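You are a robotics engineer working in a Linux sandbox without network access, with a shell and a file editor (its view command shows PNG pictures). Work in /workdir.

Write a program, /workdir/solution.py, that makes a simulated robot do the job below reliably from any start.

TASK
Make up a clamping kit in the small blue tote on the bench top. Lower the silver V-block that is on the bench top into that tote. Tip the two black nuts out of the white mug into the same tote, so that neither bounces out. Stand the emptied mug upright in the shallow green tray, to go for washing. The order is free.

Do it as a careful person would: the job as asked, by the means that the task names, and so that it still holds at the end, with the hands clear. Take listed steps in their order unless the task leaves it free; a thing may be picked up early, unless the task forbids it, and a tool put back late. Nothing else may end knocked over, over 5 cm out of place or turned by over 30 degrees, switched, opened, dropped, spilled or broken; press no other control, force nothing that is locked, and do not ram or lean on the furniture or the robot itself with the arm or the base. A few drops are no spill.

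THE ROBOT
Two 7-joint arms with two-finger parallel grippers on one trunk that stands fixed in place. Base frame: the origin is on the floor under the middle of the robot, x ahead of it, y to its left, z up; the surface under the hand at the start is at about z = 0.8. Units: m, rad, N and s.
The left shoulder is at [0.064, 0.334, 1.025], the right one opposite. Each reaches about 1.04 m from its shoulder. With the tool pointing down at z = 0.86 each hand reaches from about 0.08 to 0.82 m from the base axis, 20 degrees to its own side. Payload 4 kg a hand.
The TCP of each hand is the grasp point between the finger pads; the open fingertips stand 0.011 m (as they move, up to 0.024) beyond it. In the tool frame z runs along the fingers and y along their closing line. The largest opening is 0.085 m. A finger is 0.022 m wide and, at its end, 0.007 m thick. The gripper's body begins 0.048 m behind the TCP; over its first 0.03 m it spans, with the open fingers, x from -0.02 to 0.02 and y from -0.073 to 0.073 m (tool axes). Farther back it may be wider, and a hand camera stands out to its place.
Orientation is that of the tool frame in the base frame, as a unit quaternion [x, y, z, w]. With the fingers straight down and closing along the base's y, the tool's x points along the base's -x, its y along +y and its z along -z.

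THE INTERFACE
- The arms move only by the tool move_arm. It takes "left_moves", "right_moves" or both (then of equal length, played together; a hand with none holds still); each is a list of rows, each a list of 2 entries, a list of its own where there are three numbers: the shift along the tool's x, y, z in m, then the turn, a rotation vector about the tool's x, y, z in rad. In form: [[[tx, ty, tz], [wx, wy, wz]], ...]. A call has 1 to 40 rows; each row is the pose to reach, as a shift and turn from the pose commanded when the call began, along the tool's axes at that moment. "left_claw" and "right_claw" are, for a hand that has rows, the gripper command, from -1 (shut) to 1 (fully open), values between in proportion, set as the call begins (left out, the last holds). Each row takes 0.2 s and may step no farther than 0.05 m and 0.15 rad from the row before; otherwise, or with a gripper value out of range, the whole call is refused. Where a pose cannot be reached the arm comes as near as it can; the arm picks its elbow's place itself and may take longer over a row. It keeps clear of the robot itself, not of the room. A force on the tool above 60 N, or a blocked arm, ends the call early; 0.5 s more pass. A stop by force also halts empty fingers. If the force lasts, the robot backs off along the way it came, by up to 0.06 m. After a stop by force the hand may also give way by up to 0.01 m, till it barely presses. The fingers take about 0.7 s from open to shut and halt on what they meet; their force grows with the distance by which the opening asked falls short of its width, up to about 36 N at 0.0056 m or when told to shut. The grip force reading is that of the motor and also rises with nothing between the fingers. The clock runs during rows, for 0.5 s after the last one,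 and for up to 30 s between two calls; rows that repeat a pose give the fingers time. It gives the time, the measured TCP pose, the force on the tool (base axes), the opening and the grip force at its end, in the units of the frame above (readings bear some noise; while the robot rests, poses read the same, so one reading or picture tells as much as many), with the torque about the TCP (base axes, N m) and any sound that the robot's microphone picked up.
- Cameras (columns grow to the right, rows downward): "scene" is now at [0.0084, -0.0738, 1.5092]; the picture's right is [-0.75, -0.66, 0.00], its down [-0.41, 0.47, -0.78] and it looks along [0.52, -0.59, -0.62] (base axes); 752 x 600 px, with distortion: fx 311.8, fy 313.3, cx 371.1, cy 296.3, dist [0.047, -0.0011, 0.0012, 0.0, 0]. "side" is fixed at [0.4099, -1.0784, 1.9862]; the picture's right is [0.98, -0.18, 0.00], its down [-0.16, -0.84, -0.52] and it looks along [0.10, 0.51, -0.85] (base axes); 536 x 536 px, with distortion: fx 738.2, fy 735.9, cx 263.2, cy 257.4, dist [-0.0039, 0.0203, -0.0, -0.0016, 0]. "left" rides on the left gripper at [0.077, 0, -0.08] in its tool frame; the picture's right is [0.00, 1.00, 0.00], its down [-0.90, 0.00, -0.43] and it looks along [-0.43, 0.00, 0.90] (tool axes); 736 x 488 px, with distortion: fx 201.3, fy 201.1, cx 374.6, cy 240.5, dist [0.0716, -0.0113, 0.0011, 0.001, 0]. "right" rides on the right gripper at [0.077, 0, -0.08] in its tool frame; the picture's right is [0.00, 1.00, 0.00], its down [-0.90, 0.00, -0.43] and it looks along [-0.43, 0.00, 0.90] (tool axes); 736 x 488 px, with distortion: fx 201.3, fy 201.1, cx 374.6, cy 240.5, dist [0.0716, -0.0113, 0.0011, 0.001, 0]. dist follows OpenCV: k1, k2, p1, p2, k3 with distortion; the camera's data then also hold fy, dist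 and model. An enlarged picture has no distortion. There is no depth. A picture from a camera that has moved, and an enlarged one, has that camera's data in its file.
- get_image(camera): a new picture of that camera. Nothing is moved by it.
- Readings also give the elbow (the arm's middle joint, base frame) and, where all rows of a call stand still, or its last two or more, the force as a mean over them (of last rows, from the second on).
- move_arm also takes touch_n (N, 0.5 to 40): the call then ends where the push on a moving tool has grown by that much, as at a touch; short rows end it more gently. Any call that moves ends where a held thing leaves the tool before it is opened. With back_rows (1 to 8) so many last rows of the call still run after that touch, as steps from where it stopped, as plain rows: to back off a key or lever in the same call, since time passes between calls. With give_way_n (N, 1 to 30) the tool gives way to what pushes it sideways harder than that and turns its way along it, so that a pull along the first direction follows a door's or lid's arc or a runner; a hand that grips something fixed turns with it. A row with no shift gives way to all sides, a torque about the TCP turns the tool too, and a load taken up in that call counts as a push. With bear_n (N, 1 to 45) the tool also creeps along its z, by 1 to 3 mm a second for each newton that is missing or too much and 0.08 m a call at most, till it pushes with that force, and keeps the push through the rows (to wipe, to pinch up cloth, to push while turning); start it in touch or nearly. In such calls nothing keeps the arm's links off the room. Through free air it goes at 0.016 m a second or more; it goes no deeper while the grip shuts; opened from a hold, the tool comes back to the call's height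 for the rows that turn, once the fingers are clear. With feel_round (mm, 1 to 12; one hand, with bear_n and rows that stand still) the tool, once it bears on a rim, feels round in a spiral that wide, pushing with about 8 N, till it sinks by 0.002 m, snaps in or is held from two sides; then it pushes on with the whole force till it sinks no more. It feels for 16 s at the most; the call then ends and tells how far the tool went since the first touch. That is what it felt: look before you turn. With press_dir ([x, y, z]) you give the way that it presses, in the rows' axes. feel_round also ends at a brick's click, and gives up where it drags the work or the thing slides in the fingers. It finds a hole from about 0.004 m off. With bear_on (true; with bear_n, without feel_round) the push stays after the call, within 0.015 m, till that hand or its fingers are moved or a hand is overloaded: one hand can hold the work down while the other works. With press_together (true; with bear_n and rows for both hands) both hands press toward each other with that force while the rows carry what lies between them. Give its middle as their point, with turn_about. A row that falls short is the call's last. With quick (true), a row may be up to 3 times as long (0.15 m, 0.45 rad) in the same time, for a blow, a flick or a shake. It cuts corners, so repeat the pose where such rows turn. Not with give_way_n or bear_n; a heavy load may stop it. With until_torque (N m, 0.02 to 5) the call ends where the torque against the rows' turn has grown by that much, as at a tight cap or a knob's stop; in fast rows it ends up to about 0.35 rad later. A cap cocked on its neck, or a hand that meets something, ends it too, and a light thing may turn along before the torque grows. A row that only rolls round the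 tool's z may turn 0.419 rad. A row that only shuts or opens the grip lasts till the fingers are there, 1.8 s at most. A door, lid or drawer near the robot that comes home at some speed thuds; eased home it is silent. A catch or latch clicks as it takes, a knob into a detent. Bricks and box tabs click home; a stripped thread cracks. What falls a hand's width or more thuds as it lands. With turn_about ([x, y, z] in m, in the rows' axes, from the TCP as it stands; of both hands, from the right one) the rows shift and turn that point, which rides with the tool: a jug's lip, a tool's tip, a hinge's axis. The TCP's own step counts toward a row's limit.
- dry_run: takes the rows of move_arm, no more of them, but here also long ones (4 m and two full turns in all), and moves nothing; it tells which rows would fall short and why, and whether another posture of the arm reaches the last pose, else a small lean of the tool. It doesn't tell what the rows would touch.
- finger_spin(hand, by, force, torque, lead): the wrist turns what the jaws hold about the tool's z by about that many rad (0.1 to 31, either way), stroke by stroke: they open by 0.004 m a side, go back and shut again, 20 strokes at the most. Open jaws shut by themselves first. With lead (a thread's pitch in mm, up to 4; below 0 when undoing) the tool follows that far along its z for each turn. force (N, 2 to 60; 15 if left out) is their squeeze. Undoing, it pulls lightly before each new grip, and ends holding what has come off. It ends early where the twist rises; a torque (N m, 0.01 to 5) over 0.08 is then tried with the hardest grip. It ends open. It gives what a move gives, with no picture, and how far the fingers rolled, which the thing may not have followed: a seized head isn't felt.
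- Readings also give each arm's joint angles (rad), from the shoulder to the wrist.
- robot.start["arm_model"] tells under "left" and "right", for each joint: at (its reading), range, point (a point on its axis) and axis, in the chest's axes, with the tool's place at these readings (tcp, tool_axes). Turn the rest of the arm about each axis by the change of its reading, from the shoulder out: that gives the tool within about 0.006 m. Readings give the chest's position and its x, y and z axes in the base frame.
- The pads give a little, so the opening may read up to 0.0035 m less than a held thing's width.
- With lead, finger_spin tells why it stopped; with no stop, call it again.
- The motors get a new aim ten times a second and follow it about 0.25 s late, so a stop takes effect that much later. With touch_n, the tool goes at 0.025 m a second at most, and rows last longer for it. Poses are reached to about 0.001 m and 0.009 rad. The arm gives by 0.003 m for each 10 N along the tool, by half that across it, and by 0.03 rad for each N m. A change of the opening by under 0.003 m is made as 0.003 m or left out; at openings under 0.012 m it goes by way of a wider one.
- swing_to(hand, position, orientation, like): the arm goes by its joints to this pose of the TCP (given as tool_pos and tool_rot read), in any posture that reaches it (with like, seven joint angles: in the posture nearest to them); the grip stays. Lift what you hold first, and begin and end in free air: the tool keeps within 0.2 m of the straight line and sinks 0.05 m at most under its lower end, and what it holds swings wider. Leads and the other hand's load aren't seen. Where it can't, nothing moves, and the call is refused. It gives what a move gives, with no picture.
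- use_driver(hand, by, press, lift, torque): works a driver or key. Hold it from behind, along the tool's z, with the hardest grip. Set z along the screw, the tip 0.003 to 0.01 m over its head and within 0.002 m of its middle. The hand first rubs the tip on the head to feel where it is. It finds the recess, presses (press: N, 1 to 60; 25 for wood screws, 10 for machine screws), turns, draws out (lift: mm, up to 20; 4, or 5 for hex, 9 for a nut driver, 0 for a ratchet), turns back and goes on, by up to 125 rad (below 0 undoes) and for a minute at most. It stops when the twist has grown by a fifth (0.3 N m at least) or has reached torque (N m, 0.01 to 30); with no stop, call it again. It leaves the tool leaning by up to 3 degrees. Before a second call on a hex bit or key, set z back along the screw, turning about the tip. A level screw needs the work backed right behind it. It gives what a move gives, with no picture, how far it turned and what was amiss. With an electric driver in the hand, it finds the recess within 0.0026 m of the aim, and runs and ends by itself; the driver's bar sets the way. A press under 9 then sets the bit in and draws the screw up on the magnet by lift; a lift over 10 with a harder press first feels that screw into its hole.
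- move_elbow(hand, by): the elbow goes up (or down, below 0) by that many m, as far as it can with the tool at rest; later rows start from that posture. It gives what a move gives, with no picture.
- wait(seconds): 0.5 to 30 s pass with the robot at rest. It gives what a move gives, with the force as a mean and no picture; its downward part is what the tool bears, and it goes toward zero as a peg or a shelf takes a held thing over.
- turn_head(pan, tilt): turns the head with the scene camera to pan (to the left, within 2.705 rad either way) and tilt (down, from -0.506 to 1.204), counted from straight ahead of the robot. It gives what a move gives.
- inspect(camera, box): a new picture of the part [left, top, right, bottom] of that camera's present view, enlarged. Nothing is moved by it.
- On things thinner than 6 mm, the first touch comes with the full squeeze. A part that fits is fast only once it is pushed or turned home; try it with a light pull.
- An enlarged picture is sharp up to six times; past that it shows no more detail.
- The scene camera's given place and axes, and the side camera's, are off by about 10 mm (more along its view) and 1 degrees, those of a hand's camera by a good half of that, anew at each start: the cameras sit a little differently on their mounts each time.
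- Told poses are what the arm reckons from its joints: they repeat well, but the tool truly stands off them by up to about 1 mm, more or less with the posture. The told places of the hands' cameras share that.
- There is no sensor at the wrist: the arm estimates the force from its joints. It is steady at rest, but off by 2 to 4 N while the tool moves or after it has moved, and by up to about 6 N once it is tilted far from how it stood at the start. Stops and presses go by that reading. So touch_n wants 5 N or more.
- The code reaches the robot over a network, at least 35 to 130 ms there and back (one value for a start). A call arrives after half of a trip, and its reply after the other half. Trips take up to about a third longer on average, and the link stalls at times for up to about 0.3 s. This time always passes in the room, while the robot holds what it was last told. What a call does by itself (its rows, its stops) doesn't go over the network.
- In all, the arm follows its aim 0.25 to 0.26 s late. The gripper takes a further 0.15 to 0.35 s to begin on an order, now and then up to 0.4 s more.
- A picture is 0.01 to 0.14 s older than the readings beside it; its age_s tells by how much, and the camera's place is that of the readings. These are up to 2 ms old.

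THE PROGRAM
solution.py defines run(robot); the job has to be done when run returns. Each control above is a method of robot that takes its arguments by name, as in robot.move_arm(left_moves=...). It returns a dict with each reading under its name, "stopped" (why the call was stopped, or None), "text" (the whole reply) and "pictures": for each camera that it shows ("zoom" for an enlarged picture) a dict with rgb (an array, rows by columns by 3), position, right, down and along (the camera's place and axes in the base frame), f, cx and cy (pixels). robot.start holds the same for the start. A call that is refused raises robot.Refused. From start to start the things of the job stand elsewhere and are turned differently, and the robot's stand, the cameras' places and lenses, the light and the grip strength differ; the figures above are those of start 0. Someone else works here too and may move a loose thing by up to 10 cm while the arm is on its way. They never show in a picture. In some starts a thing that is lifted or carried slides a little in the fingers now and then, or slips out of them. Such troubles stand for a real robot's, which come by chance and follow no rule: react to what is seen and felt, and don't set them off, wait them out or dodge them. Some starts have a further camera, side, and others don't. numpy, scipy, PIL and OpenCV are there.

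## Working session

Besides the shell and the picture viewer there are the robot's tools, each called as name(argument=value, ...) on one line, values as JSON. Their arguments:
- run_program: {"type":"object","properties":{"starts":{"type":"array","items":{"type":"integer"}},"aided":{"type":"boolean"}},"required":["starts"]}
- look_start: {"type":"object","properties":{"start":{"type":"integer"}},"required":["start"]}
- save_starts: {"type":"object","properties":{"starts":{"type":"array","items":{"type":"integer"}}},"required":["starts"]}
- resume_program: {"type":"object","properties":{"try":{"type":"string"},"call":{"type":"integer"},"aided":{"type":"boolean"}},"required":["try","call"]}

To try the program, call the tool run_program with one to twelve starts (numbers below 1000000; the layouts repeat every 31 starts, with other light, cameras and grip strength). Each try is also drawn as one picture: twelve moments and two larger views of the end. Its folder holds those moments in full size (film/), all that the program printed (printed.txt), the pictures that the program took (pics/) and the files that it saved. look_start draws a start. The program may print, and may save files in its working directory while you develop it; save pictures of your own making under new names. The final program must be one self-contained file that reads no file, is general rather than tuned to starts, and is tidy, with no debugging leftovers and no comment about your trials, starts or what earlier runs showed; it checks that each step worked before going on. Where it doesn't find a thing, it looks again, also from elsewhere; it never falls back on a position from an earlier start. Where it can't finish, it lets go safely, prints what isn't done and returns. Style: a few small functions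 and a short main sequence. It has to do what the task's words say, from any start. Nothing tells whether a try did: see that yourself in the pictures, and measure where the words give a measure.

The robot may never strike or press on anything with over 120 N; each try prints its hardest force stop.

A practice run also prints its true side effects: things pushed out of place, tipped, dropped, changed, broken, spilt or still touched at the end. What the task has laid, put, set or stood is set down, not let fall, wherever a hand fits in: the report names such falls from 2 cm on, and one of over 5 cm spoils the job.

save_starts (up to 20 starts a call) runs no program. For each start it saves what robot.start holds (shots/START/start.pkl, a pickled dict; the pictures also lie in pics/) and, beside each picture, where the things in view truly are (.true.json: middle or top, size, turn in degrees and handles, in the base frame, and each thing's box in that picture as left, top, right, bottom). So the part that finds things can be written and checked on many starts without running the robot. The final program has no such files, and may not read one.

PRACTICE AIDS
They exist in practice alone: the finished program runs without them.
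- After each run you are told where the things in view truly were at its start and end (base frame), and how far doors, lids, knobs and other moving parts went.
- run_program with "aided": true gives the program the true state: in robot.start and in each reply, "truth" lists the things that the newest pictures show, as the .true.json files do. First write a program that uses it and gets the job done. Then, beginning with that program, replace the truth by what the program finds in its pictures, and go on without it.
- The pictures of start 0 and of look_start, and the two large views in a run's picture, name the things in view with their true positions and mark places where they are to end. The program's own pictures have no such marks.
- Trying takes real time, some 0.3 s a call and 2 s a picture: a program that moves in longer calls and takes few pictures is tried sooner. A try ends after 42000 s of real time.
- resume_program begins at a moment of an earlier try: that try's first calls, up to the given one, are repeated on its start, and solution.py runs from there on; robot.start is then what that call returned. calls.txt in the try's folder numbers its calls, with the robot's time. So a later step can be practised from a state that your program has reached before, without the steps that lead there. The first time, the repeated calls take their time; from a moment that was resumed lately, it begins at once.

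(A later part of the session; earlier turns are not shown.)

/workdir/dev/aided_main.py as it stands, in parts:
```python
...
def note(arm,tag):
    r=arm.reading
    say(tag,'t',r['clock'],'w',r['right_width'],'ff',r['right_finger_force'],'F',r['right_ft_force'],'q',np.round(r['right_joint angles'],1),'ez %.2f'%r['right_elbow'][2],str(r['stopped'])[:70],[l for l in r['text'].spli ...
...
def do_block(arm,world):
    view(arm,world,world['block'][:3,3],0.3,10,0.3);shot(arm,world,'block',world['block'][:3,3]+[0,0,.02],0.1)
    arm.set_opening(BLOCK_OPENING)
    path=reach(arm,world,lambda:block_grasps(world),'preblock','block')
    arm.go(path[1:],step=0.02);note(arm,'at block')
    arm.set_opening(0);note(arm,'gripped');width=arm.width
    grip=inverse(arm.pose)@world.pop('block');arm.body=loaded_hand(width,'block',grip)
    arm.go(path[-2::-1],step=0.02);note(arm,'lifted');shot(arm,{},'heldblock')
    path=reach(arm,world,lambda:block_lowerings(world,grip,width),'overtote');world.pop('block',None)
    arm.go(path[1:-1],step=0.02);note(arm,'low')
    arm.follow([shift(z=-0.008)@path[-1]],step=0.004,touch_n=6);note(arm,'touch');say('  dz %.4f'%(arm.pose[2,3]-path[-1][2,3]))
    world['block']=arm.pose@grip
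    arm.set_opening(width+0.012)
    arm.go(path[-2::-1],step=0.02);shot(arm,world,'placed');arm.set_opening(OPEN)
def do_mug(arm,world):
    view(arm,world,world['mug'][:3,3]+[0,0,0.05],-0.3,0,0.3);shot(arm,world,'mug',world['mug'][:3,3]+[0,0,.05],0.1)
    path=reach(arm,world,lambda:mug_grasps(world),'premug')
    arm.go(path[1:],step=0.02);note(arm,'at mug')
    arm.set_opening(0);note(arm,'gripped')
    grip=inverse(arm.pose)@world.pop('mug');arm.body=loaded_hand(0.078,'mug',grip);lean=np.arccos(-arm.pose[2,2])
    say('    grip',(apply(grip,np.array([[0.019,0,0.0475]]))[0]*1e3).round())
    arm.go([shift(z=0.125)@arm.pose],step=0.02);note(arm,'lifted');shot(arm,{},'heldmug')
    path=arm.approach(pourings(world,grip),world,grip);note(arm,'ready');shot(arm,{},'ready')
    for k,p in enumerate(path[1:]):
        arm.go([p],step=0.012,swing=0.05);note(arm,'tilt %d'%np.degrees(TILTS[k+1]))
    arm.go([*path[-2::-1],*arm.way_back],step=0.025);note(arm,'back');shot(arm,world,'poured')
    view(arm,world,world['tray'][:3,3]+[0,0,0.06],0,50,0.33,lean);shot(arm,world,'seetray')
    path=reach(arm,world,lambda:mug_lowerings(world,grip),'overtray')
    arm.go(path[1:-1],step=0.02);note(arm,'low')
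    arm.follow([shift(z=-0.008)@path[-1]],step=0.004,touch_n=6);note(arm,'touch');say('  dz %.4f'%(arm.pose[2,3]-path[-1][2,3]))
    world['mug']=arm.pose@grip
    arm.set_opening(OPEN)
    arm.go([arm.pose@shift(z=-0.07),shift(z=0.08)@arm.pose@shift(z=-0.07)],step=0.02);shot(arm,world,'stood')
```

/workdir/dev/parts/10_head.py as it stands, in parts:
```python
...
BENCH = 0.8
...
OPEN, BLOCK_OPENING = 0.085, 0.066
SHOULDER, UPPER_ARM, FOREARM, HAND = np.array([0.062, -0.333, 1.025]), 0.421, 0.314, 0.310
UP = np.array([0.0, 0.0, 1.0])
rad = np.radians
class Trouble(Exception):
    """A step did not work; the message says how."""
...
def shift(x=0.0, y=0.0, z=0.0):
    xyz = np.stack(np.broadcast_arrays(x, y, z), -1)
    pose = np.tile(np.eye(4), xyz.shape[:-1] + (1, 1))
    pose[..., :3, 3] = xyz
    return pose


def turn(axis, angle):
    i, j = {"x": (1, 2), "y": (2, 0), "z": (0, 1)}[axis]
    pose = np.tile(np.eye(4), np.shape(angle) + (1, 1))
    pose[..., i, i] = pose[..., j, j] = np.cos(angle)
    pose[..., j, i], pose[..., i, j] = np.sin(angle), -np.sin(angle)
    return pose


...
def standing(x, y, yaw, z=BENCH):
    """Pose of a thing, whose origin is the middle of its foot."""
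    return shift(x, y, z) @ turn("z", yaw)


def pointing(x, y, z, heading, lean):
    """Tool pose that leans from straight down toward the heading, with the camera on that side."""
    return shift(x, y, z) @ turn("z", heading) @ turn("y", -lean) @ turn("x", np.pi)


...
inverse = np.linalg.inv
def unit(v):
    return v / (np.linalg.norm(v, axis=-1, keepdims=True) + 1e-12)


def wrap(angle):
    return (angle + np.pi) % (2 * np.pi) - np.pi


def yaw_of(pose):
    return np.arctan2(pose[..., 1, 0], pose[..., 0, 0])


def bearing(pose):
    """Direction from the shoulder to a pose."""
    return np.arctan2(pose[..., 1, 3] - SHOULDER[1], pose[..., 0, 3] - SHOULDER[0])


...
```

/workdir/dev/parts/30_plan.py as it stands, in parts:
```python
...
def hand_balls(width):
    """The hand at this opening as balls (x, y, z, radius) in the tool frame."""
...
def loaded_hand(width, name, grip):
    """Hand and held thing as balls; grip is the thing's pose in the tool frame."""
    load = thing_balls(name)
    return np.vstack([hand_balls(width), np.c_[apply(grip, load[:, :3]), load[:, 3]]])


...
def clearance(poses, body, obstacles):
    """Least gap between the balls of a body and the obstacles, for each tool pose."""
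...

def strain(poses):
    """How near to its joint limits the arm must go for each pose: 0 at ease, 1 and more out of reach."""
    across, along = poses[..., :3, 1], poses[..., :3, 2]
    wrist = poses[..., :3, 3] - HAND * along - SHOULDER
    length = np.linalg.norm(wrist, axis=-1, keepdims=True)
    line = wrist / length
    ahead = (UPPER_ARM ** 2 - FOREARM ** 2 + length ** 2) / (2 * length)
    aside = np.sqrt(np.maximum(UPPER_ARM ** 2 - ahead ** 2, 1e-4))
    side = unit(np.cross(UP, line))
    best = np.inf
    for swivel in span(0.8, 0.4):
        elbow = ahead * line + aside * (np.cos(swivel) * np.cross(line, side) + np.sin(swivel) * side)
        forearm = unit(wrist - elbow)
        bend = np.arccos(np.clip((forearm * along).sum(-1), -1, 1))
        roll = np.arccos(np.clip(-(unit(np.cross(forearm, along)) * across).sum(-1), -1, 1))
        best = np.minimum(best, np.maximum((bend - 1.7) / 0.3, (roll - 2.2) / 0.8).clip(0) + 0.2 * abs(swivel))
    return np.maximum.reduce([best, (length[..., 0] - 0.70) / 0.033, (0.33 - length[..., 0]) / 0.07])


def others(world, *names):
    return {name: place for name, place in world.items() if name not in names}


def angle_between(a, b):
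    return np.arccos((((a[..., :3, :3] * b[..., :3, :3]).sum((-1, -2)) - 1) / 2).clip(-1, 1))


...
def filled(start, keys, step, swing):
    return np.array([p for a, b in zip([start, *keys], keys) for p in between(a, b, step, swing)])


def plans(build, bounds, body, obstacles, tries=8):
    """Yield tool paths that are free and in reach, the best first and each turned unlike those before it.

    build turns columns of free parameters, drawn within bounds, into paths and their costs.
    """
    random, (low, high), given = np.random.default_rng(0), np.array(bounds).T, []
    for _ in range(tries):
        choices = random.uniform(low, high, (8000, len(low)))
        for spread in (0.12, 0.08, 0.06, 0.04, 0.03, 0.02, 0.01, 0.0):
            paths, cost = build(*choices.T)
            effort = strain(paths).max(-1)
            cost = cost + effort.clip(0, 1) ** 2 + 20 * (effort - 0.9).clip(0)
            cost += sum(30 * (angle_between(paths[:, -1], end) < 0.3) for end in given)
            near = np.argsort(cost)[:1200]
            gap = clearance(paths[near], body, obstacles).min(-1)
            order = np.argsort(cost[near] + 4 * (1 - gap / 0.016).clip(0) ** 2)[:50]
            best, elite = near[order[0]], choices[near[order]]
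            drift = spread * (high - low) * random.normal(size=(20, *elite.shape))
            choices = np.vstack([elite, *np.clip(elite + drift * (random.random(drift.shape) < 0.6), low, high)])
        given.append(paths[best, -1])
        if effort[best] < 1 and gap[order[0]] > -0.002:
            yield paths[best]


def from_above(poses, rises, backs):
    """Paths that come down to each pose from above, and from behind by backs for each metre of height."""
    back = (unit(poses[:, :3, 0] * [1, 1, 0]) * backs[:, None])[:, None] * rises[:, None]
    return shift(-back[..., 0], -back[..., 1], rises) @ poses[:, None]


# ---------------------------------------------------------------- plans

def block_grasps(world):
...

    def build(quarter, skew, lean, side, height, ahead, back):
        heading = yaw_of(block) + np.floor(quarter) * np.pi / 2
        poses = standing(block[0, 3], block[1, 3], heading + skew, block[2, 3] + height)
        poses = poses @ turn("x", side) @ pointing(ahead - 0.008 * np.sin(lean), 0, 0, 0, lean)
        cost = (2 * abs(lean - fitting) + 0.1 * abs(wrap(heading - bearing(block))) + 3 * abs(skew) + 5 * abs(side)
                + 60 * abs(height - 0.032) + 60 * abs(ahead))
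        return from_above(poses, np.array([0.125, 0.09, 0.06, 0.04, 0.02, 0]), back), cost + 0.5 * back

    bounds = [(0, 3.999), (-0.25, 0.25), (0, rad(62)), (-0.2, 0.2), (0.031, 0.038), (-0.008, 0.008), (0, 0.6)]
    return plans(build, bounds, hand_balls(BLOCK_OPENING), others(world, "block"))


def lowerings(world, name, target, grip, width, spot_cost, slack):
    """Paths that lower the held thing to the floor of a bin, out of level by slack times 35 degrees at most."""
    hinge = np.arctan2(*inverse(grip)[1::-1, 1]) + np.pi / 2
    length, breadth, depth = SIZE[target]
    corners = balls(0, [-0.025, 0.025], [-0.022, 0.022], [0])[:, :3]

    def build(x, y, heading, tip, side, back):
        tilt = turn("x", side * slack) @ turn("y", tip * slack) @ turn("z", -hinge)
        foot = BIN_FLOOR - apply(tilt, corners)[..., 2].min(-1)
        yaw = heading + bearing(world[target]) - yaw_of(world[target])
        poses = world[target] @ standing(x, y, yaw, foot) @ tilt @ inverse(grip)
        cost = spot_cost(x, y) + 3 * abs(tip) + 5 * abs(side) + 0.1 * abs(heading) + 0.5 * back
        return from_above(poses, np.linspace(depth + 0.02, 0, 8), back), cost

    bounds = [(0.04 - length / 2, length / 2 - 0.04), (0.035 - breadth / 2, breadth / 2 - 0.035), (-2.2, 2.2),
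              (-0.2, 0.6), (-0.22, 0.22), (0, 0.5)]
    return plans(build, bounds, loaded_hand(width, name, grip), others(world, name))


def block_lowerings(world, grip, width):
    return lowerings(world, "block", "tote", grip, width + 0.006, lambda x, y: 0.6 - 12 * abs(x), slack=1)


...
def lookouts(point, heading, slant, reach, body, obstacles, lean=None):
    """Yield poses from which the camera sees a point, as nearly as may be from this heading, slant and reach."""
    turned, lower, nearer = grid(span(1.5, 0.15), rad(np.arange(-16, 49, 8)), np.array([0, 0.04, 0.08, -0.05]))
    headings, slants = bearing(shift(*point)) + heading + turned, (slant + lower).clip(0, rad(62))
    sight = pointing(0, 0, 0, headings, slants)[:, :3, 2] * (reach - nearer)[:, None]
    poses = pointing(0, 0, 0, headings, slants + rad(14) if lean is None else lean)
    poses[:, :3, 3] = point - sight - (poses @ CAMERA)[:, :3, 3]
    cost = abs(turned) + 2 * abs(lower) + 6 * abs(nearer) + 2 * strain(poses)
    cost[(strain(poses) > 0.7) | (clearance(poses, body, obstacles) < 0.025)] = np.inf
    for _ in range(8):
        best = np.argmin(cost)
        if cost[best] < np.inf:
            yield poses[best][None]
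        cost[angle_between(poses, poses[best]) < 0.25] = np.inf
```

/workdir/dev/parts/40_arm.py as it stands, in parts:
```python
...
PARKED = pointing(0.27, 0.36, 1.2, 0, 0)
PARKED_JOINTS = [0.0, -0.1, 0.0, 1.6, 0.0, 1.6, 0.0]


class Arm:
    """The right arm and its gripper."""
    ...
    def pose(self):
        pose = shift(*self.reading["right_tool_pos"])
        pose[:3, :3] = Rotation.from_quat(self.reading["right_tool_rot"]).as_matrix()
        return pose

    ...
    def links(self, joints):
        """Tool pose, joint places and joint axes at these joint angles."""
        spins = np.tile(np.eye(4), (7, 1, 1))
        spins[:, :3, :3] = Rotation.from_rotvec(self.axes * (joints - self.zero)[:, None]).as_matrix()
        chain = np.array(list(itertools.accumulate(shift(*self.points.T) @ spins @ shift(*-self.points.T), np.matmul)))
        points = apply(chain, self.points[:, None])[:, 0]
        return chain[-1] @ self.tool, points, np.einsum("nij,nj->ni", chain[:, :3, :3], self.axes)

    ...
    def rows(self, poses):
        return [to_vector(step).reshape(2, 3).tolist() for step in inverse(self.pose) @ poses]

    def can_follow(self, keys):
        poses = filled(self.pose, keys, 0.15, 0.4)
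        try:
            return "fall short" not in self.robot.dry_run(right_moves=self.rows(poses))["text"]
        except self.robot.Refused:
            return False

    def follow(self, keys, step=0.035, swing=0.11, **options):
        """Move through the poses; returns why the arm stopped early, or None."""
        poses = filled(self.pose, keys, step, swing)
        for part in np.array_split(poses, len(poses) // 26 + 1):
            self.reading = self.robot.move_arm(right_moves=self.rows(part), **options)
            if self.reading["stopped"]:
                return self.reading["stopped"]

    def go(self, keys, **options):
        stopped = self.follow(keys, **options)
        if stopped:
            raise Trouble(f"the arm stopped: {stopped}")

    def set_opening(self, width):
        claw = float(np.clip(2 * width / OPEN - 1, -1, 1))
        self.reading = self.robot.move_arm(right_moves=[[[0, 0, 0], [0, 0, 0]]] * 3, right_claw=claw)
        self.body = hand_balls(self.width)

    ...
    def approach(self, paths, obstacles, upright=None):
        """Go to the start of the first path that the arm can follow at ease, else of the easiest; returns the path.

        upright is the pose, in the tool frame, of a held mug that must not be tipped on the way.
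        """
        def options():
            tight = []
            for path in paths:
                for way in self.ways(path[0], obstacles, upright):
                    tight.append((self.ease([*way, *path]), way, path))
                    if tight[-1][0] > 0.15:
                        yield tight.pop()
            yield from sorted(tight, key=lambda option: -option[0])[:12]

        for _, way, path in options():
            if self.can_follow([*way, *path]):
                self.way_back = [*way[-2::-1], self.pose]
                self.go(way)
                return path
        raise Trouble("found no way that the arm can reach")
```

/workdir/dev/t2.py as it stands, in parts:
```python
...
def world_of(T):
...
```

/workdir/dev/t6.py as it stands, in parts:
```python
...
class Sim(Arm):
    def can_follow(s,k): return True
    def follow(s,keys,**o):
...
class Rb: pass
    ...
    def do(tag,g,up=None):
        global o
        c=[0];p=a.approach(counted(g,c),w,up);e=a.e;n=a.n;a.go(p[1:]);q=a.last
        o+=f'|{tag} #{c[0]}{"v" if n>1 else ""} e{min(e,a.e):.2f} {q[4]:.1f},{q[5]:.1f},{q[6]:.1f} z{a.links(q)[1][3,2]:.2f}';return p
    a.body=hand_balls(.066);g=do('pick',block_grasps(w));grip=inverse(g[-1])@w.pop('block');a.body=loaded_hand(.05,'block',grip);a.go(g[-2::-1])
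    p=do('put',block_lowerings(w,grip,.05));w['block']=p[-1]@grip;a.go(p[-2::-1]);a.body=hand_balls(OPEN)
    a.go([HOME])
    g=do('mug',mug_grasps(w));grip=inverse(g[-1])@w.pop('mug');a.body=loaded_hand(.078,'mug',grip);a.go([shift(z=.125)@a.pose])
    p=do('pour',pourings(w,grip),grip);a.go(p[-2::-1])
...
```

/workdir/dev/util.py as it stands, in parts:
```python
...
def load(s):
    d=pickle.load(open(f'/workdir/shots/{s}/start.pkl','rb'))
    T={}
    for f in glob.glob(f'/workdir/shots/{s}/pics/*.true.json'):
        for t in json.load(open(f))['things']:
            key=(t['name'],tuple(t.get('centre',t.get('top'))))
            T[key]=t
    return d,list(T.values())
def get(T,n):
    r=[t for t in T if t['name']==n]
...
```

resume_program(try="009_start9", call=22)

```text
start 9: the program ran to its end; ended at 55 s after 14 calls; force stops 0; side effects: none; picture: runs/011_start9/film.png
truly, at the start (base frame, m): vee block middle [0.861, -0.688, 0.82], turned 77.0 degrees; small parts tote middle [0.387, -0.588, 0.85], turned 31.0 degrees; mug middle [0.51, -0.396, 0.847], turned -90.0 degrees; tee nut middle [0.51, -0.394, 0.816], turned -90.0 degrees; flange nut middle [0.51, -0.362, 0.815], turned -90.0 degrees; finished parts tote top [0.747, -0.433, 0.805], turned 180.0 degrees; die block middle [0.49, -0.048, 0.81], turned -88.0 degrees; die block middle [0.41, -0.049, 0.81], turned -89.0 degrees; die block middle [0.49, -0.136, 0.81], turned -89.0 degrees; die block middle [0.41, -0.137, 0.81], turned -90.0 degrees; die block middle [0.49, 0.04, 0.81], turned -88.0 degrees; die block middle [0.41, 0.041, 0.81], turned -93.0 degrees; die block middle [0.49, -0.229, 0.81], turned -86.0 degrees; die block middle [0.411, -0.23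, 0.81], turned -91.0 degrees
truly, at the end (base frame, m): vee block middle [0.859, -0.685, 0.82], turned 77.0 degrees; small parts tote middle [0.387, -0.588, 0.85], turned 31.0 degrees; mug middle [0.51, -0.396, 0.847], turned -90.0 degrees; tee nut middle [0.51, -0.394, 0.816], turned -90.0 degrees; flange nut middle [0.51, -0.362, 0.815], turned -90.0 degrees; finished parts tote top [0.747, -0.433, 0.805], turned 180.0 degrees; finished parts tote middle [0.747, -0.433, 0.84], turned 180.0 degrees
up held dz 0.0034 [-0.473, 1.241, -0.019, 0.543, -0.164, 0.801, 0.326] [1.3, -1.5, -4.7] None
wait dz -0.0006 [-0.475, 1.241, -0.019, 0.543, -0.164, 0.799, 0.326] [0.8, -1.2, -4.7] None
wait dz -0.0011 [-0.475, 1.243, -0.019, 0.543, -0.164, 0.799, 0.326] [0.8, -1.2, -4.6] None
open dz -0.0003 [-0.475, 1.243, -0.019, 0.543, -0.164, 0.801, 0.326] [0.6, -1.9, -0.3] None
down dz 0.0067 [-0.476, 1.236, -0.024, 0.548, -0.168, 0.784, 0.332] [-0.1, -1.7, 0.9] None
up empty dz 0.0200 [-0.476, 1.215, -0.021, 0.531, -0.164, 0.824, 0.325] [0.7, -0.9, -0.8] None
up empty dz 0.0186 [-0.475, 1.203, -0.016, 0.494, -0.162, 0.873, 0.314] [1.0, -0.2, -1.5] None
up empty dz 0.0415 [-0.473, 1.183, -0.009, 0.407, -0.157, 0.974, 0.295] [1.5, -2.3, -0.9] None
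0.9 -0.5 [ 0.     -0.0008 -0.0001]
up far dz 0.0193 [-0.178, 1.049, 0.087, 0.559, -0.084, 0.923, 0.026] [1.8, -1.1, 0.0] None
```

```bash
cd /workdir/dev; cat > exp_main.py <<'E'

def run(robot):
    arm=Arm(robot);p0=arm.pose;u=unit((p0[:3,3]-SHOULDER)*[1,1,0])
    def tau():
        t,P,A=arm.links(np.array(arm.reading['right_joint angles']))
        e,f,h=np.diff([P[1],P[3],P[5],t[:3,3]],axis=0)
        return abs(np.cross(9.81*(5.49*e+3.51*f+1.535*h),UP)@A[1])
    arm.follow([shift(*-0.04*u)@p0],step=0.01);arm.follow([shift(*-0.09*u+0.05*UP)@p0],step=0.01)
    for back in (0.09,0.07,0.055,0.04,0.03,0.02,0.01,0.0,-0.008):
        t=shift(*-back*u+0.04*UP)@p0
        arm.follow([t],step=0.01);miss=t[2,3]-arm.pose[2,3];z0=arm.pose[2,3];t0=tau()
        arm.reading=robot.move_arm(right_moves=arm.rows([shift(z=0.015)@arm.pose]));dz=arm.pose[2,3]-z0
        arm.reading=robot.move_arm(right_moves=arm.rows([shift(z=-0.015)@arm.pose]))
        print('%.3f tau %.1f miss %.4f dz %.4f'%(back,t0,miss,dz),arm.reading['right_ft_force'][2],arm.width)
E
cat parts/10_head.py parts/30_plan.py parts/40_arm.py exp_main.py > ../solution.py; sed -n 18,28p ../runs/009_start3/calls.txt | tr '\n' ';'
```

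```text
18 33.9 s move_arm;19 34.0 s get_image;20 34.0 s inspect;21 36.7 s move_arm;22 38.5 s move_arm;23 41.5 s move_arm;24 41.6 s get_image;25 42.6 s dry_run;26 45.9 s move_arm;27 45.9 s get_image;28 47.6 s move_arm;
```

resume_program(try="009_start9", call=22)

```text
start 9: the program ran to its end; ended at 73 s after 29 calls; force stops 0; side effects: vee block is still touched; picture: runs/012_start9/film.png
truly, at the start (base frame, m): vee block middle [0.861, -0.688, 0.82], turned 77.0 degrees; small parts tote middle [0.387, -0.588, 0.85], turned 31.0 degrees; mug middle [0.51, -0.396, 0.847], turned -90.0 degrees; tee nut middle [0.51, -0.394, 0.816], turned -90.0 degrees; flange nut middle [0.51, -0.362, 0.815], turned -90.0 degrees; finished parts tote top [0.747, -0.433, 0.805], turned 180.0 degrees; die block middle [0.49, -0.048, 0.81], turned -88.0 degrees; die block middle [0.41, -0.049, 0.81], turned -89.0 degrees; die block middle [0.49, -0.136, 0.81], turned -89.0 degrees; die block middle [0.41, -0.137, 0.81], turned -90.0 degrees; die block middle [0.49, 0.04, 0.81], turned -88.0 degrees; die block middle [0.41, 0.041, 0.81], turned -93.0 degrees; die block middle [0.49, -0.229, 0.81], turned -86.0 degrees; die block middle [0.411, -0.23, 0.81], turned -91.0 degrees
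truly, at the end (base frame, m): vee block middle [0.862, -0.686, 0.821], turned 77.0 degrees; small parts tote middle [0.387, -0.588, 0.85], turned 31.0 degrees; mug middle [0.51, -0.396, 0.847], turned -90.0 degrees; tee nut middle [0.51, -0.394, 0.816], turned -90.0 degrees; flange nut middle [0.51, -0.362, 0.815], turned -90.0 degrees; finished parts tote top [0.747, -0.433, 0.805], turned 180.0 degrees; finished parts tote middle [0.747, -0.433, 0.84], turned 180.0 degrees
0.090 tau 30.1 miss 0.0000 dz 0.0161 -4.5 0.0502
0.070 tau 31.1 miss -0.0017 dz 0.0149 -4.5 0.0502
0.055 tau 31.8 miss 0.0021 dz 0.0158 -4.7 0.0502
0.040 tau 32.5 miss 0.0012 dz 0.0136 -4.4 0.0502
0.030 tau 32.9 miss 0.0001 dz 0.0182 -4.2 0.0502
0.020 tau 33.5 miss -0.0005 dz 0.0173 -5.2 0.0502
0.010 tau 33.9 miss 0.0047 dz 0.0163 -5.3 0.0502
0.000 tau 34.3 miss 0.0004 dz 0.0032 -4.4 0.0502
-0.008 tau 34.8 miss -0.0054 dz -0.0267 -5.8 0.0502
```

```bash
cd /workdir/dev; cat > t8.py <<'E'
from util import *
import sys,os
for dd in sorted(glob.glob('../runs/009_start*')+glob.glob('../runs/008_start*')):
    s=int(dd.split('start')[1]);T=load(s)[1];L=pickle.load(open(dd+'/log.pkl','rb'));o=[]
    for e in L[:5]:
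        for t in e['truth']:
            if 'centre' in t:
                d=[np.linalg.norm(np.array(u.get('centre',u.get('top')))[:2]-t['centre'][:2]) for u in T if u['name']==t['name']]
                if d and min(d)>0.003: o.append((e['tag'],t['name'],round(min(d),3)))
    print(dd[-11:],o[:3])
E
python3 t8.py
```

```text
/008_start1 []
/008_start2 [('home', 'die block', np.float64(0.093)), ('home', 'die block', np.float64(0.122)), ('survey', 'die block', np.float64(0.122))]
/008_start3 []
/008_start4 []
/008_start5 [('home', 'die block', np.float64(0.092)), ('home', 'die block', np.float64(0.122)), ('home', 'die block', np.float64(0.08))]
/008_start6 []
/009_start1 []
009_start10 []
009_start11 []
/009_start2 [('home', 'die block', np.float64(0.093)), ('home', 'die block', np.float64(0.122)), ('survey', 'die block', np.float64(0.122))]
/009_start3 []
/009_start5 [('home', 'die block', np.float64(0.092)), ('home', 'die block', np.float64(0.122)), ('home', 'die block', np.float64(0.08))]
/009_start6 []
/009_start7 []
/009_start8 [('home', 'die block', np.float64(0.092)), ('home', 'die block', np.float64(0.093)), ('survey', 'die block', np.float64(0.092))]
/009_start9 []
```

```bash
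cd /workdir/dev; python3 - <<'E'
s=open('parts/30_plan.py').read()
s=s.replace('''def strain(poses):
    """How near to its joint limits the arm must go for each pose: 0 at ease, 1 and more out of reach."""''','''def strain(poses, load=0.5):
    """How near to the limits of its joints and shoulder motor the arm must go: 0 at ease, 1 and more beyond them."""''')
s=s.replace('''    return np.maximum.reduce([best, (length[..., 0] - 0.70) / 0.033, (0.33 - length[..., 0]) / 0.07])
''','''    elbow, kg = ahead * line + aside * np.cross(line, side), load * (poses[..., 2, 3:] > BENCH + 0.045)
    lever = (5.02 + kg) * elbow + (3.04 + kg) * (wrist - elbow) + (1.07 + kg) * HAND * along
    moment = 9.81 * (lever * unit(elbow * [1, 1, 0])).sum(-1)
    reach = length[..., 0]
    return np.maximum.reduce([best, (reach - 0.70) / 0.033, (0.33 - reach) / 0.07, (moment - 31.0) / 2.4])
''')
old=s[s.index("    def build(quarter, skew"):s.index("def lowerings(")]
new='''    def build(quarter, skew, lean, side, height, ahead, back, slide):
        heading = yaw_of(block) + np.floor(quarter) * np.pi / 2
        poses = standing(block[0, 3], block[1, 3], heading + skew, block[2, 3] + height)
        poses = poses @ turn("x", side) @ pointing(ahead - 0.008 * np.sin(lean), 0, 0, 0, lean)
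        cost = (2 * abs(lean - fitting) + 0.1 * abs(wrap(heading - bearing(block))) + 3 * abs(skew) + 5 * abs(side)
                + 60 * abs(height - 0.032) + 60 * abs(ahead) + 0.5 * back + 15 * slide.clip(0))
        rises = np.array([0.125, 0.09, 0.06, 0.04, 0.02, 0.004, 0.002, 0])
        slides = slide.clip(0)[:, None] * np.array([1, 1, 1, 1, 1, 1, 0.5, 0])
        return from_above(poses, rises, back[:, None] * rises + slides), cost

    bounds = [(0, 3.999), (-0.25, 0.25), (0, rad(66)), (-0.2, 0.2), (0.031, 0.038), (-0.008, 0.008), (0, 0.6),
              (-0.12, 0.13)]
    body = np.vstack([hand_balls(BLOCK_OPENING), [0, 0, 0.012, 0.024]])
    return plans(build, bounds, body, others(world, "block"))


'''
s=s.replace(old,new)
old=s[s.index("def from_above("):s.index("# ---------------------------------------------------------------- plans")]
new='''def from_above(poses, rises, backs):
    """Paths to each pose through places that lie so much above it and so much behind it."""
    back = unit(poses[:, :3, 0] * [1, 1, 0])[:, None] * backs[..., None]
    return shift(-back[..., 0], -back[..., 1], rises) @ poses[:, None]


'''
s=s.replace(old,new)
s=s.replace("        return from_above(poses, np.linspace(depth + 0.02, 0, 8), back), cost","        rises = np.linspace(depth + 0.02, 0, 8)\n        return from_above(poses, rises, back[:, None] * rises), cost")
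s=s.replace("""    cost = abs(turned) + 2 * abs(lower) + 6 * abs(nearer) + 2 * strain(poses)
    cost[(strain(poses) > 0.7) | (clearance(poses, body, obstacles) < 0.025)] = np.inf
""","""    effort = strain(poses, load=0)
    cost = abs(turned) + 2 * abs(lower) + 6 * abs(nearer) + 2 * effort
    cost[(effort > 0.7) | (clearance(poses, body, obstacles) < 0.025)] = np.inf
""")
open('parts/30_plan.py','w').write(s)

s=open('parts/40_arm.py').read()
old=s[s.index("    def can_follow("):s.index("    def set_opening(")]
new='''    def can_follow(self, way, path):
        poses = filled(self.pose, way, STEP, SWING) if way else []
        poses = np.array([*poses[::len(poses) // 33 + 1], *path])
        try:
            return "fall short" not in self.robot.dry_run(right_moves=self.rows(poses))["text"]
        except self.robot.Refused:
            return False

    def is_at(self, pose):
        return np.linalg.norm(self.pose[:3, 3] - pose[:3, 3]) < 0.012 and angle_between(self.pose, pose) < 0.06

    def follow(self, keys, step=STEP, swing=SWING, **options):
        """Move through the poses; returns why the arm stopped early, or None."""
        poses = filled(self.pose, keys, step, swing)
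        for part in np.array_split(poses, len(poses) // 40 + 1):
            self.reading = self.robot.move_arm(right_moves=self.rows(part), **options)
            if self.reading["stopped"] or not self.is_at(part[-1]):
                return self.reading["stopped"] or "it fell short"

'''+s[s.index("    def go("):s.index("    def set_opening(")]
s=s.replace(old,new)
s=s.replace("PARKED_JOINTS = [0.0, -0.1, 0.0, 1.6, 0.0, 1.6, 0.0]\n","PARKED_JOINTS = [0.0, -0.1, 0.0, 1.6, 0.0, 1.6, 0.0]\nSTEP, SWING = 0.04, 0.13\n")
old=s[s.index("        for _, way, path in options():"):s.index('        raise Trouble("found no way that')]
new='''        for _, way, path in options():
            if not self.can_follow(way, path[1:]):
                continue
            self.way_back = [*way[-2::-1], self.pose]
            stopped = self.follow(way)
            if not stopped and (len(path) == 1 or self.can_follow([], path[1:])):
                return path
            if self.reading["stopped"]:
                raise Trouble(f"the arm stopped: {stopped}")
            self.go(self.way_back)
'''
s=s.replace(old,new)
open('parts/40_arm.py','w').write(s)
s=open('t6.py').read()
s=s.replace("def can_follow(s,k)","def can_follow(s,k,p)").replace("a.go(p[-2::-1])\n    do('tray'","a.go([*p[-2::-1],*a.way_back])\n    do('tray'")
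s=s.replace("o+=f'|{tag} #{c[0]}{\"v\" if n>1 else \"\"} e{min(e,a.e):.2f} {q[4]:.1f},{q[5]:.1f},{q[6]:.1f} z{a.links(q)[1][3,2]:.2f}';return p","o+=f'|{tag} #{c[0]}{\"v\" if n>1 else \"\"} e{min(e,a.e):.2f} l{np.degrees(np.arccos(-p[-1,2,2])):.0f} s{strain(p).max():.1f} c{1e3*clearance(p,a.body,others(w,\"mug\" if tag==\"mug\" else \"block\" if tag==\"pick\" else 0)).min():.0f}'+(f' d{np.linalg.norm((p[-1]-p[-3])[:2,3]):.2f}' if tag=='pick' else '');return p")
open('t6.py','w').write(s)
E
export OMP_NUM_THREADS=1; (python3 t6.py '[1,2,3,9,11,14,24,25]' > a.txt 2>&1 &) ; python3 t6.py '[20,22,30,28,7]' > b.txt 2>&1; sleep 10; cat a.txt b.txt
```

```text
 1|pick #1 e0.44 l22 s0.3 c65 d0.00|put #1 e0.63 l10 s0.0 c14|mug #1 e0.34 l56 s0.2 c79|pour #8v e0.31 l80 s0.0 c12|tray #1 e0.33 l56 s0.1 c16 t14
Traceback (most recent call last):
  File "/workdir/dev/t6.py", line 22, in <module>
    a.body=hand_balls(.066);g=do('pick',block_grasps(w));grip=inverse(g[-1])@w.pop('block');a.body=loaded_hand(.05,'block',grip);a.go(g[-2::-1])
                              ~~^^^^^^^^^^^^^^^^^^^^^^^^
  File "/workdir/dev/t6.py", line 20, in do
    c=[0];p=a.approach(counted(g,c),w,up);e=a.e;n=a.n;a.go(p[1:]);q=a.last
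            ~~~~~~~~~~^^^^^^^^^^^^^^^^^^^
  File "<string>", line 129, in approach
t2.Trouble: found no way that the arm can reach
```

```bash
cd /workdir/dev; sleep 45; cat a.txt; cat > t9.py <<'E'
from t2 import *
for s in (20,30):
    w=world_of(load(s)[1]);print({k:(v[:2,3].round(3),round(np.degrees(yaw_of(v)))) for k,v in w.items()},np.degrees(bearing(w['block'])))
    b=w['block']
    for lean in (45,55,60,66,72):
        print(lean,[round(float(strain(shift(*-d*unit((b[:3,3]-SHOULDER)*[1,1,0]))@pointing(b[0,3],b[1,3],z,bearing(b),rad(lean)))),1) for d,z in ((0,.832),(0.05,.852),(.08,.852),(.1,.852),(.13,.852),(.1,.95))])
    for g in block_grasps(w): print(g[-1][:3,3],g[-3][:3,3],np.degrees(np.arccos(-g[-1,2,2])),np.degrees(yaw_of(g[-1])),strain(g),clearance(g,hand_balls(.066),others(w,'block')));break
E
python3 t9.py
```

```text
 1|pick #1 e0.44 l22 s0.3 c65 d0.00|put #1 e0.63 l10 s0.0 c14|mug #1 e0.34 l56 s0.2 c79|pour #8v e0.31 l80 s0.0 c12|tray #1 e0.33 l56 s0.1 c16 t14
 2|pick #1 e0.35 l41 s0.5 c77 d0.02|put #1 e0.50 l14 s0.0 c14|mug #1 e0.27 l50 s0.3 c6|pour #2v e0.21 l82 s0.0 c10|tray #1 e0.72 l50 s0.1 c16 t7
 3|pick #1 e0.41 l46 s0.5 c40 d0.00|put #1 e0.68 l17 s0.0 c13|mug #1 e0.32 l56 s0.2 c101|pour #1v e0.34 l75 s0.0 c12|tray #1 e0.19 l56 s0.2 c16 t6
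 9|pick #1 e0.35 l40 s0.4 c62 d0.04|put #1 e0.43 l11 s0.0 c15|mug #1 e0.21 l56 s0.2 c46|pour #3v e0.23 l74 s0.0 c11|tray #1 e0.33 l56 s0.2 c16 t8
11|pick #1 e0.23 l18 s0.9 c7 d0.00|put #1 e0.63 l15 s0.0 c14|mug #1 e0.31 l56 s0.2 c108|pour #6v e0.19 l74 s0.0 c11|tray #1 e0.15 l56 s0.1 c19 t12
14|pick #1 e0.47 l35 s0.3 c16 d0.00|put #1 e0.71 l13 s0.0 c14|mug #1 e0.20 l56 s0.2 c71|pour #1v e0.23 l75 s0.0 c11|tray #1 e0.50 l56 s0.2 c16 t5
24|pick #1 e0.44 l36 s0.5 c14 d0.00|put #1 e0.40 l14 s0.5 c12|mug #1 e0.33 l56 s0.2 c38|pour #1v e0.18 l74 s0.0 c11|tray #1 e0.46 l56 s0.2 c16 t5
25|pick #1 e0.18 l10 s0.9 c8 d0.01|put #1 e0.54 l10 s0.0 c14|mug #1 e0.27 l56 s0.2 c159|pour #1v e0.21 l75 s0.0 c12|tray #1 e0.31 l56 s0.0 c16 t5
{'block': (array([ 1.003, -0.099]), 117), 'tote': (array([ 0.942, -0.284]), -34), 'mug': (array([ 0.733, -0.153]), -45), 'tray': (array([0.649, 0.154]), 123), 'wall': (array([1. , 0.1]), 45)} 13.96458795311696
45 [1.5, 1.9, 1.3, 0.9, 0.4, 0.7]
55 [0.5, 1.5, 1.0, 0.6, 0.1, 0.4]
60 [0.3, 1.4, 0.9, 0.5, 0.2, 0.2]
66 [0.2, 1.3, 0.8, 0.4, 0.2, 0.1]
72 [0.2, 1.2, 0.7, 0.4, 0.2, 0.2]
{'block': (array([ 0.938, -0.065]), 165), 'tote': (array([ 0.934, -0.309]), 45), 'mug': (array([ 0.722, -0.141]), -45), 'tray': (array([0.747, 0.207]), -20), 'wall': (array([1. , 0.1]), 45)} 17.010761504676225
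45 [0.0, 0.9, 0.3, 0.0, 0.0, 0.0]
55 [0.0, 0.6, 0.1, 0.1, 0.1, 0.1]
60 [0.1, 0.5, 0.2, 0.2, 0.2, 0.1]
66 [0.2, 0.4, 0.2, 0.2, 0.2, 0.2]
72 [0.2, 0.3, 0.2, 0.2, 0.2, 0.2]
[ 0.932 -0.064  0.832] [ 0.842 -0.043  0.836] 49.213507710644095 -12.954534922204937 [0.352 0.427 0.497 0.544 0.592 0.    0.    0.545] [0.086 0.06  0.041 0.029 0.021 0.02  0.037 0.06 ]
```

```bash
cd /workdir/dev; python3 - <<'E'
s=open('parts/30_plan.py').read()
old=s[s.index("    def build(quarter, skew"):s.index("def lowerings(")]
new='''    def build(quarter, skew, lean, side, height, ahead, back):
        heading = yaw_of(block) + np.floor(quarter) * np.pi / 2
        poses = standing(block[0, 3], block[1, 3], heading + skew, block[2, 3] + height)
        poses = poses @ turn("x", side) @ pointing(ahead - 0.008 * np.sin(lean), 0, 0, 0, lean)
        cost = (2 * abs(lean - fitting) + 0.1 * abs(wrap(heading - bearing(block))) + 3 * abs(skew) + 5 * abs(side)
                + 60 * abs(height - 0.032) + 60 * abs(ahead) + 0.5 * back)
        paths = from_above(poses, np.array([0.125, 0.09, 0.06, 0.04, 0.02, 0]), back)
        return paths, cost + strain(paths[:, -2]).clip(0.5, 1.5)

    bounds = [(0, 3.999), (-0.25, 0.25), (0, rad(62)), (-0.2, 0.2), (0.031, 0.038), (-0.008, 0.008), (0, 0.6)]
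    return plans(build, bounds, hand_balls(BLOCK_OPENING), others(world, "block"), load=0)


def lifts(world, pose, body):
    """Paths that raise a held thing over the bins, after sliding it nearer if the arm can't bear it so far out."""
    rises = np.array([0.002, 0.004, 0.02, 0.04, 0.06, 0.09, 0.125])

    def build(direction, slide, drift):
        way = slide.clip(0)[:, None] * np.array([0.5, 1, 1, 1, 1, 1, 1]) + drift[:, None] * rises
        paths = shift(way * np.cos(direction)[:, None], way * np.sin(direction)[:, None], rises) @ pose
        return paths, 15 * slide.clip(0) + 0.5 * drift

    return plans(build, [(0, 2 * np.pi), (-0.15, 0.15), (0, 0.6)], body, world, tries=1)


'''
s=s.replace(old,new)
s=s.replace('''    """Paths to each pose through places that lie so much above it and so much behind it."""
    back = unit(poses[:, :3, 0] * [1, 1, 0])[:, None] * backs[..., None]
''','''    """Paths that come down to each pose from above, and from behind by backs for each metre of height."""
    back = (unit(poses[:, :3, 0] * [1, 1, 0]) * backs[:, None])[:, None] * rises[:, None]
''')
s=s.replace("        rises = np.linspace(depth + 0.02, 0, 8)\n        return from_above(poses, rises, back[:, None] * rises), cost","        return from_above(poses, np.linspace(depth + 0.02, 0, 8), back), cost")
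s=s.replace("def plans(build, bounds, body, obstacles, tries=8):","def plans(build, bounds, body, obstacles, tries=8, load=LOAD):").replace("effort = strain(paths).max(-1)","effort = strain(paths, load).max(-1)").replace("def strain(poses, load=0.5)","def strain(poses, load=LOAD)")
open('parts/30_plan.py','w').write(s)
s=open('parts/10_head.py').read()
s=s.replace("UP = np.array","LOAD = 0.5\nUP = np.array")
open('parts/10_head.py','w').write(s)
s=open('t6.py').read()
s=s.replace("a.go(g[-2::-1])","l=next(lifts(w,a.pose,a.body));o+=f' slide{np.linalg.norm((l[1]-a.pose)[:2,3]):.2f} s{strain(l).max():.1f} c{1e3*clearance(l,a.body,w).min():.0f}';a.go(l)").replace("a.go([shift(z=.125)@a.pose])","a.go(next(lifts(w,a.pose,a.body)))")
s=s.replace("""+(f' d{np.linalg.norm((p[-1]-p[-3])[:2,3]):.2f}' if tag=='pick' else '')""","")
open('t6.py','w').write(s)
s=open('aided_main.py').read()
s=s.replace("arm.go(path[-2::-1],step=0.02);note(arm,'lifted')","arm.go(next(lifts(world,arm.pose,arm.body)),step=0.02);note(arm,'lifted')").replace("arm.go([shift(z=0.125)@arm.pose],step=0.02)","arm.go(next(lifts(world,arm.pose,arm.body)),step=0.02)")
open('aided_main.py','w').write(s)
E
export OMP_NUM_THREADS=1; (python3 t6.py '[2,3,9,11,25,7]' > a.txt 2>&1 &) ; python3 t6.py '[20,22,30,28]' > b.txt 2>&1; sleep 5; cat a.txt b.txt
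```

```text
 2|pick #1 e0.33 l41 s0.9 c53 slide0.02 s0.4 c75|put #1 e0.38 l17 s0.0 c13|mug #1 e0.19 l50 s0.3 c6|pour #1v e0.46 l82 s0.0 c10|tray #1 e0.69 l50 s0.1 c16 t7
 3|pick #1 e0.42 l46 s0.5 c39 slide0.01 s0.4 c46|put #1 e0.69 l16 s0.0 c12|mug #1 e0.32 l56 s0.2 c101|pour #1v e0.39 l75 s0.0 c12|tray #1 e0.19 l56 s0.2 c16 t7
Traceback (most recent call last):
  File "/workdir/dev/t6.py", line 23, in <module>
    p=do('put',block_lowerings(w,grip,.05));w['block']=p[-1]@grip;a.go(p[-2::-1]);a.body=hand_balls(OPEN)
  File "/workdir/dev/t6.py", line 20, in do
    c=[0];p=a.approach(counted(g,c),w,up);e=a.e;n=a.n;a.go(p[1:]);q=a.last
            ~~~~~~~~~~^^^^^^^^^^^^^^^^^^^
  File "<string>", line 129, in approach
t2.Trouble: found no way that the arm can reach
```

```bash
cd /workdir/dev; cat a.txt; cat > t9.py <<'E'
from t2 import *
for s in (20,22,30):
    w=world_of(load(s)[1]);t=w['tote']
    g=next(block_grasps(w));b=w.pop('block');grip=inverse(g[-1])@b
    print(s,'pick lean',np.degrees(np.arccos(-g[-1,2,2])),'tote',t[:2,3],np.degrees(yaw_of(t)))
    for lean in (20,30,40,50,60):
        grip=inverse(pointing(0,0,0.032,0,rad(lean)))
        for ld in (0.5,0.0):
            P=plans
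            def plans(b,bo,body,obs,tries=8,load=0,ld=ld,P=P): return P(b,bo,body,obs,2,ld)
            p=next(block_lowerings(w,grip,.05),None);plans=P
            if p is None: print('  ',lean,ld,None)
            else: print('  ',lean,ld,'lean %.0f'%np.degrees(np.arccos(-p[-1,2,2])),'head %.0f'%np.degrees(yaw_of(p[-1])),'c %.4f'%clearance(p,loaded_hand(.056,'block',grip),w).min(),strain(p).round(1))
E
OMP_NUM_THREADS=1 python3 t9.py
```

```text
 2|pick #1 e0.33 l41 s0.9 c53 slide0.02 s0.4 c75|put #1 e0.38 l17 s0.0 c13|mug #1 e0.19 l50 s0.3 c6|pour #1v e0.46 l82 s0.0 c10|tray #1 e0.69 l50 s0.1 c16 t7
 3|pick #1 e0.42 l46 s0.5 c39 slide0.01 s0.4 c46|put #1 e0.69 l16 s0.0 c12|mug #1 e0.32 l56 s0.2 c101|pour #1v e0.39 l75 s0.0 c12|tray #1 e0.19 l56 s0.2 c16 t7
 9|pick #1 e0.39 l49 s0.8 c52 slide0.02 s0.4 c62|put #1 e0.63 l16 s0.1 c11|mug #1 e0.20 l56 s0.2 c46|pour #1v e0.14 l74 s0.0 c12|tray #1v e0.17 l56 s0.2 c16 t7
11|pick #1 e0.19 l17 s1.1 c10 slide0.15 s0.3 c14|put #1 e0.57 l13 s0.0 c15|mug #1 e0.31 l56 s0.2 c108|pour #9v e0.19 l76 s0.0 c11|tray #2 e0.48 l56 s0.0 c18 t19
25|pick #1 e0.22 l10 s0.9 c8 slide0.01 s0.8 c10|put #1 e0.53 l10 s0.0 c15|mug #1 e0.27 l56 s0.2 c159|pour #1v e0.16 l75 s0.0 c12|tray #1 e0.32 l56 s0.0 c16 t7
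 7|pick #1 e0.51 l20 s0.0 c15 slide0.00 s0.0 c16|put #1 e0.34 l20 s0.8 c10|mug #1 e0.32 l56 s0.2 c126|pour #4 e0.21 l80 s0.0 c11|tray #1 e0.43 l56 s0.2 c19 t11
20 pick lean 53.59192535342886 tote [ 0.942 -0.284] -34.00000000000001
   20 0.5 None
   20 0.0 None
   30 0.5 None
   30 0.0 None
   40 0.5 None
   40 0.0 None
   50 0.5 None
   50 0.0 None
   60 0.5 None
   60 0.0 None
22 pick lean 32.06694259139972 tote [ 0.8   -0.751] -158.0
   20 0.5 lean 32 head -59 c -0.0016 [0.1 0.3 0.4 0.5 0.7 0.8 0.9 0. ]
   20 0.0 lean 32 head -59 c -0.0016 [0.1 0.3 0.4 0.5 0.7 0.8 0.9 0. ]
   30 0.5 lean 40 head -69 c -0.0001 [0.2 0.3 0.4 0.5 0.6 0.7 0.9 0. ]
   30 0.0 lean 40 head -69 c -0.0001 [0.2 0.3 0.4 0.5 0.6 0.7 0.9 0. ]
   40 0.5 lean 40 head -73 c 0.0000 [0.4 0.4 0.5 0.6 0.7 0.7 0.8 0. ]
   40 0.0 lean 40 head -73 c 0.0000 [0.4 0.4 0.5 0.6 0.7 0.7 0.8 0. ]
   50 0.5 lean 42 head -71 c -0.0003 [0.2 0.3 0.4 0.5 0.6 0.8 0.9 0. ]
   50 0.0 lean 42 head -71 c -0.0003 [0.2 0.3 0.4 0.5 0.6 0.8 0.9 0. ]
   60 0.5 lean 43 head -72 c -0.0006 [0.3 0.3 0.4 0.5 0.6 0.7 0.8 0.9]
   60 0.0 lean 43 head -72 c -0.0006 [0.3 0.3 0.4 0.5 0.6 0.7 0.8 0.9]
30 pick lean 56.24982144154328 tote [ 0.934 -0.309] 45.0
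   20 0.5 None
   20 0.0 None
   30 0.5 None
   30 0.0 None
   40 0.5 None
   40 0.0 None
   50 0.5 None
   50 0.0 None
   60 0.5 None
   60 0.0 None
```

```bash
cd /workdir/dev; cat > t9.py <<'E'
import t2
from t2 import *
def moment(poses,kg=.47):
    along=poses[...,:3,2];wrist=poses[...,:3,3]-HAND*along-SHOULDER;length=np.linalg.norm(wrist,axis=-1,keepdims=True);line=wrist/length
    ahead=(UPPER_ARM**2-FOREARM**2+length**2)/(2*length);aside=np.sqrt(np.maximum(UPPER_ARM**2-ahead**2,1e-4));side=unit(np.cross(UP,line))
    elbow=ahead*line+aside*np.cross(line,side);lever=(5.02+kg)*elbow+(3.04+kg)*(wrist-elbow)+(1.07+kg)*HAND*along
    return 9.81*(lever*unit(elbow*[1,1,0])).sum(-1),length[...,0]
P=t2.plans
for s in (20,22,30):
    w=world_of(load(s)[1]);t=w['tote'];b=w.pop('block')
    print(s,'tote',t[:2,3],np.degrees(yaw_of(t)))
    for lean,h in ((35,.032),(35,.038),(55,.032),(55,.038)):
        grip=inverse(pointing(-0.008*np.sin(rad(lean)),0,h,0,rad(lean)))
        for ld in (0.4,0.0):
            t2.plans=lambda b,bo,body,obs: P(b,bo,body,obs,2,ld)
            p=next(block_lowerings(w,grip,.05),None)
            if p is None: print('  ',lean,h,ld,None)
            else: print('  ',lean,h,ld,'lean %.0f'%np.degrees(np.arccos(-p[-1,2,2])),'head %.0f'%np.degrees(yaw_of(p[-1])),'c %.4f'%clearance(p,loaded_hand(.056,'block',grip),w).min(),moment(p)[0][[0,3,6,7]].round(1),moment(p)[1].max().round(3),p[-1,:3,3])
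E
OMP_NUM_THREADS=1 python3 t9.py
```

```text
20 tote [ 0.942 -0.284] -34.00000000000001
   35 0.032 0.4 None
   35 0.032 0.0 lean 37 head 15 c 0.0027 [34.5 35.  35.5 35.6] 0.727 [ 0.965 -0.282  0.841]
   35 0.038 0.4 None
   35 0.038 0.0 lean 35 head 15 c 0.0033 [33.7 34.4 35.2 35.4] 0.725 [ 0.958 -0.276  0.847]
   55 0.032 0.4 None
   55 0.032 0.0 lean 41 head 14 c 0.0022 [34.  34.6 35.2 35.4] 0.716 [ 0.971 -0.286  0.848]
   55 0.038 0.4 None
   55 0.038 0.0 lean 39 head 12 c 0.0030 [33.7 34.3 35.  35.2] 0.714 [ 0.963 -0.28   0.853]
22 tote [ 0.8   -0.751] -158.0
   35 0.032 0.4 lean 35 head -68 c 0.0007 [32.1 32.8 33.6 33.9] 0.708 [ 0.782 -0.76   0.837]
   35 0.032 0.0 lean 32 head -26 c 0.0032 [32.8 33.5 34.3 34.5] 0.716 [ 0.81  -0.765  0.841]
   35 0.038 0.4 lean 36 head -68 c 0.0009 [32.5 33.  33.5 33.7] 0.708 [ 0.783 -0.761  0.844]
   35 0.038 0.0 lean 25 head -66 c 0.0067 [33.1 33.5 34.  34.1] 0.728 [ 0.79  -0.745  0.85 ]
   55 0.032 0.4 lean 40 head -68 c 0.0007 [32.8 33.1 33.4 33.5] 0.708 [ 0.783 -0.764  0.844]
   55 0.032 0.0 lean 28 head -68 c 0.0045 [32.6 33.2 33.7 33.9] 0.719 [ 0.785 -0.75   0.849]
   55 0.038 0.4 lean 31 head -69 c 0.0056 [33.1 33.3 33.6 33.7] 0.723 [ 0.787 -0.752  0.854]
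   55 0.038 0.0 lean 33 head -72 c 0.0049 [32.4 33.  33.6 33.8] 0.712 [ 0.787 -0.754  0.854]
30 tote [ 0.934 -0.309] 45.0
   35 0.032 0.4 lean 44 head -47 c -0.0016 [33.  33.4 33.7 33.8] 0.694 [ 0.935 -0.316  0.843]
   35 0.032 0.0 lean 37 head -3 c 0.0017 [33.6 34.3 35.1 35.3] 0.722 [ 0.958 -0.309  0.84 ]
   35 0.038 0.4 lean 48 head -51 c -0.0014 [33.1 33.4 33.7 33.8] 0.692 [ 0.937 -0.319  0.85 ]
   35 0.038 0.0 lean 36 head -2 c 0.0034 [34.  34.5 35.  35.2] 0.723 [ 0.951 -0.313  0.846]
   55 0.032 0.4 None
   55 0.032 0.0 lean 34 head -1 c 0.0023 [33.7 34.2 34.8 35. ] 0.719 [ 0.946 -0.323  0.848]
   55 0.038 0.4 None
   55 0.038 0.0 lean 39 head -2 c 0.0033 [33.2 34.  34.7 34.9] 0.713 [ 0.955 -0.308  0.854]
```

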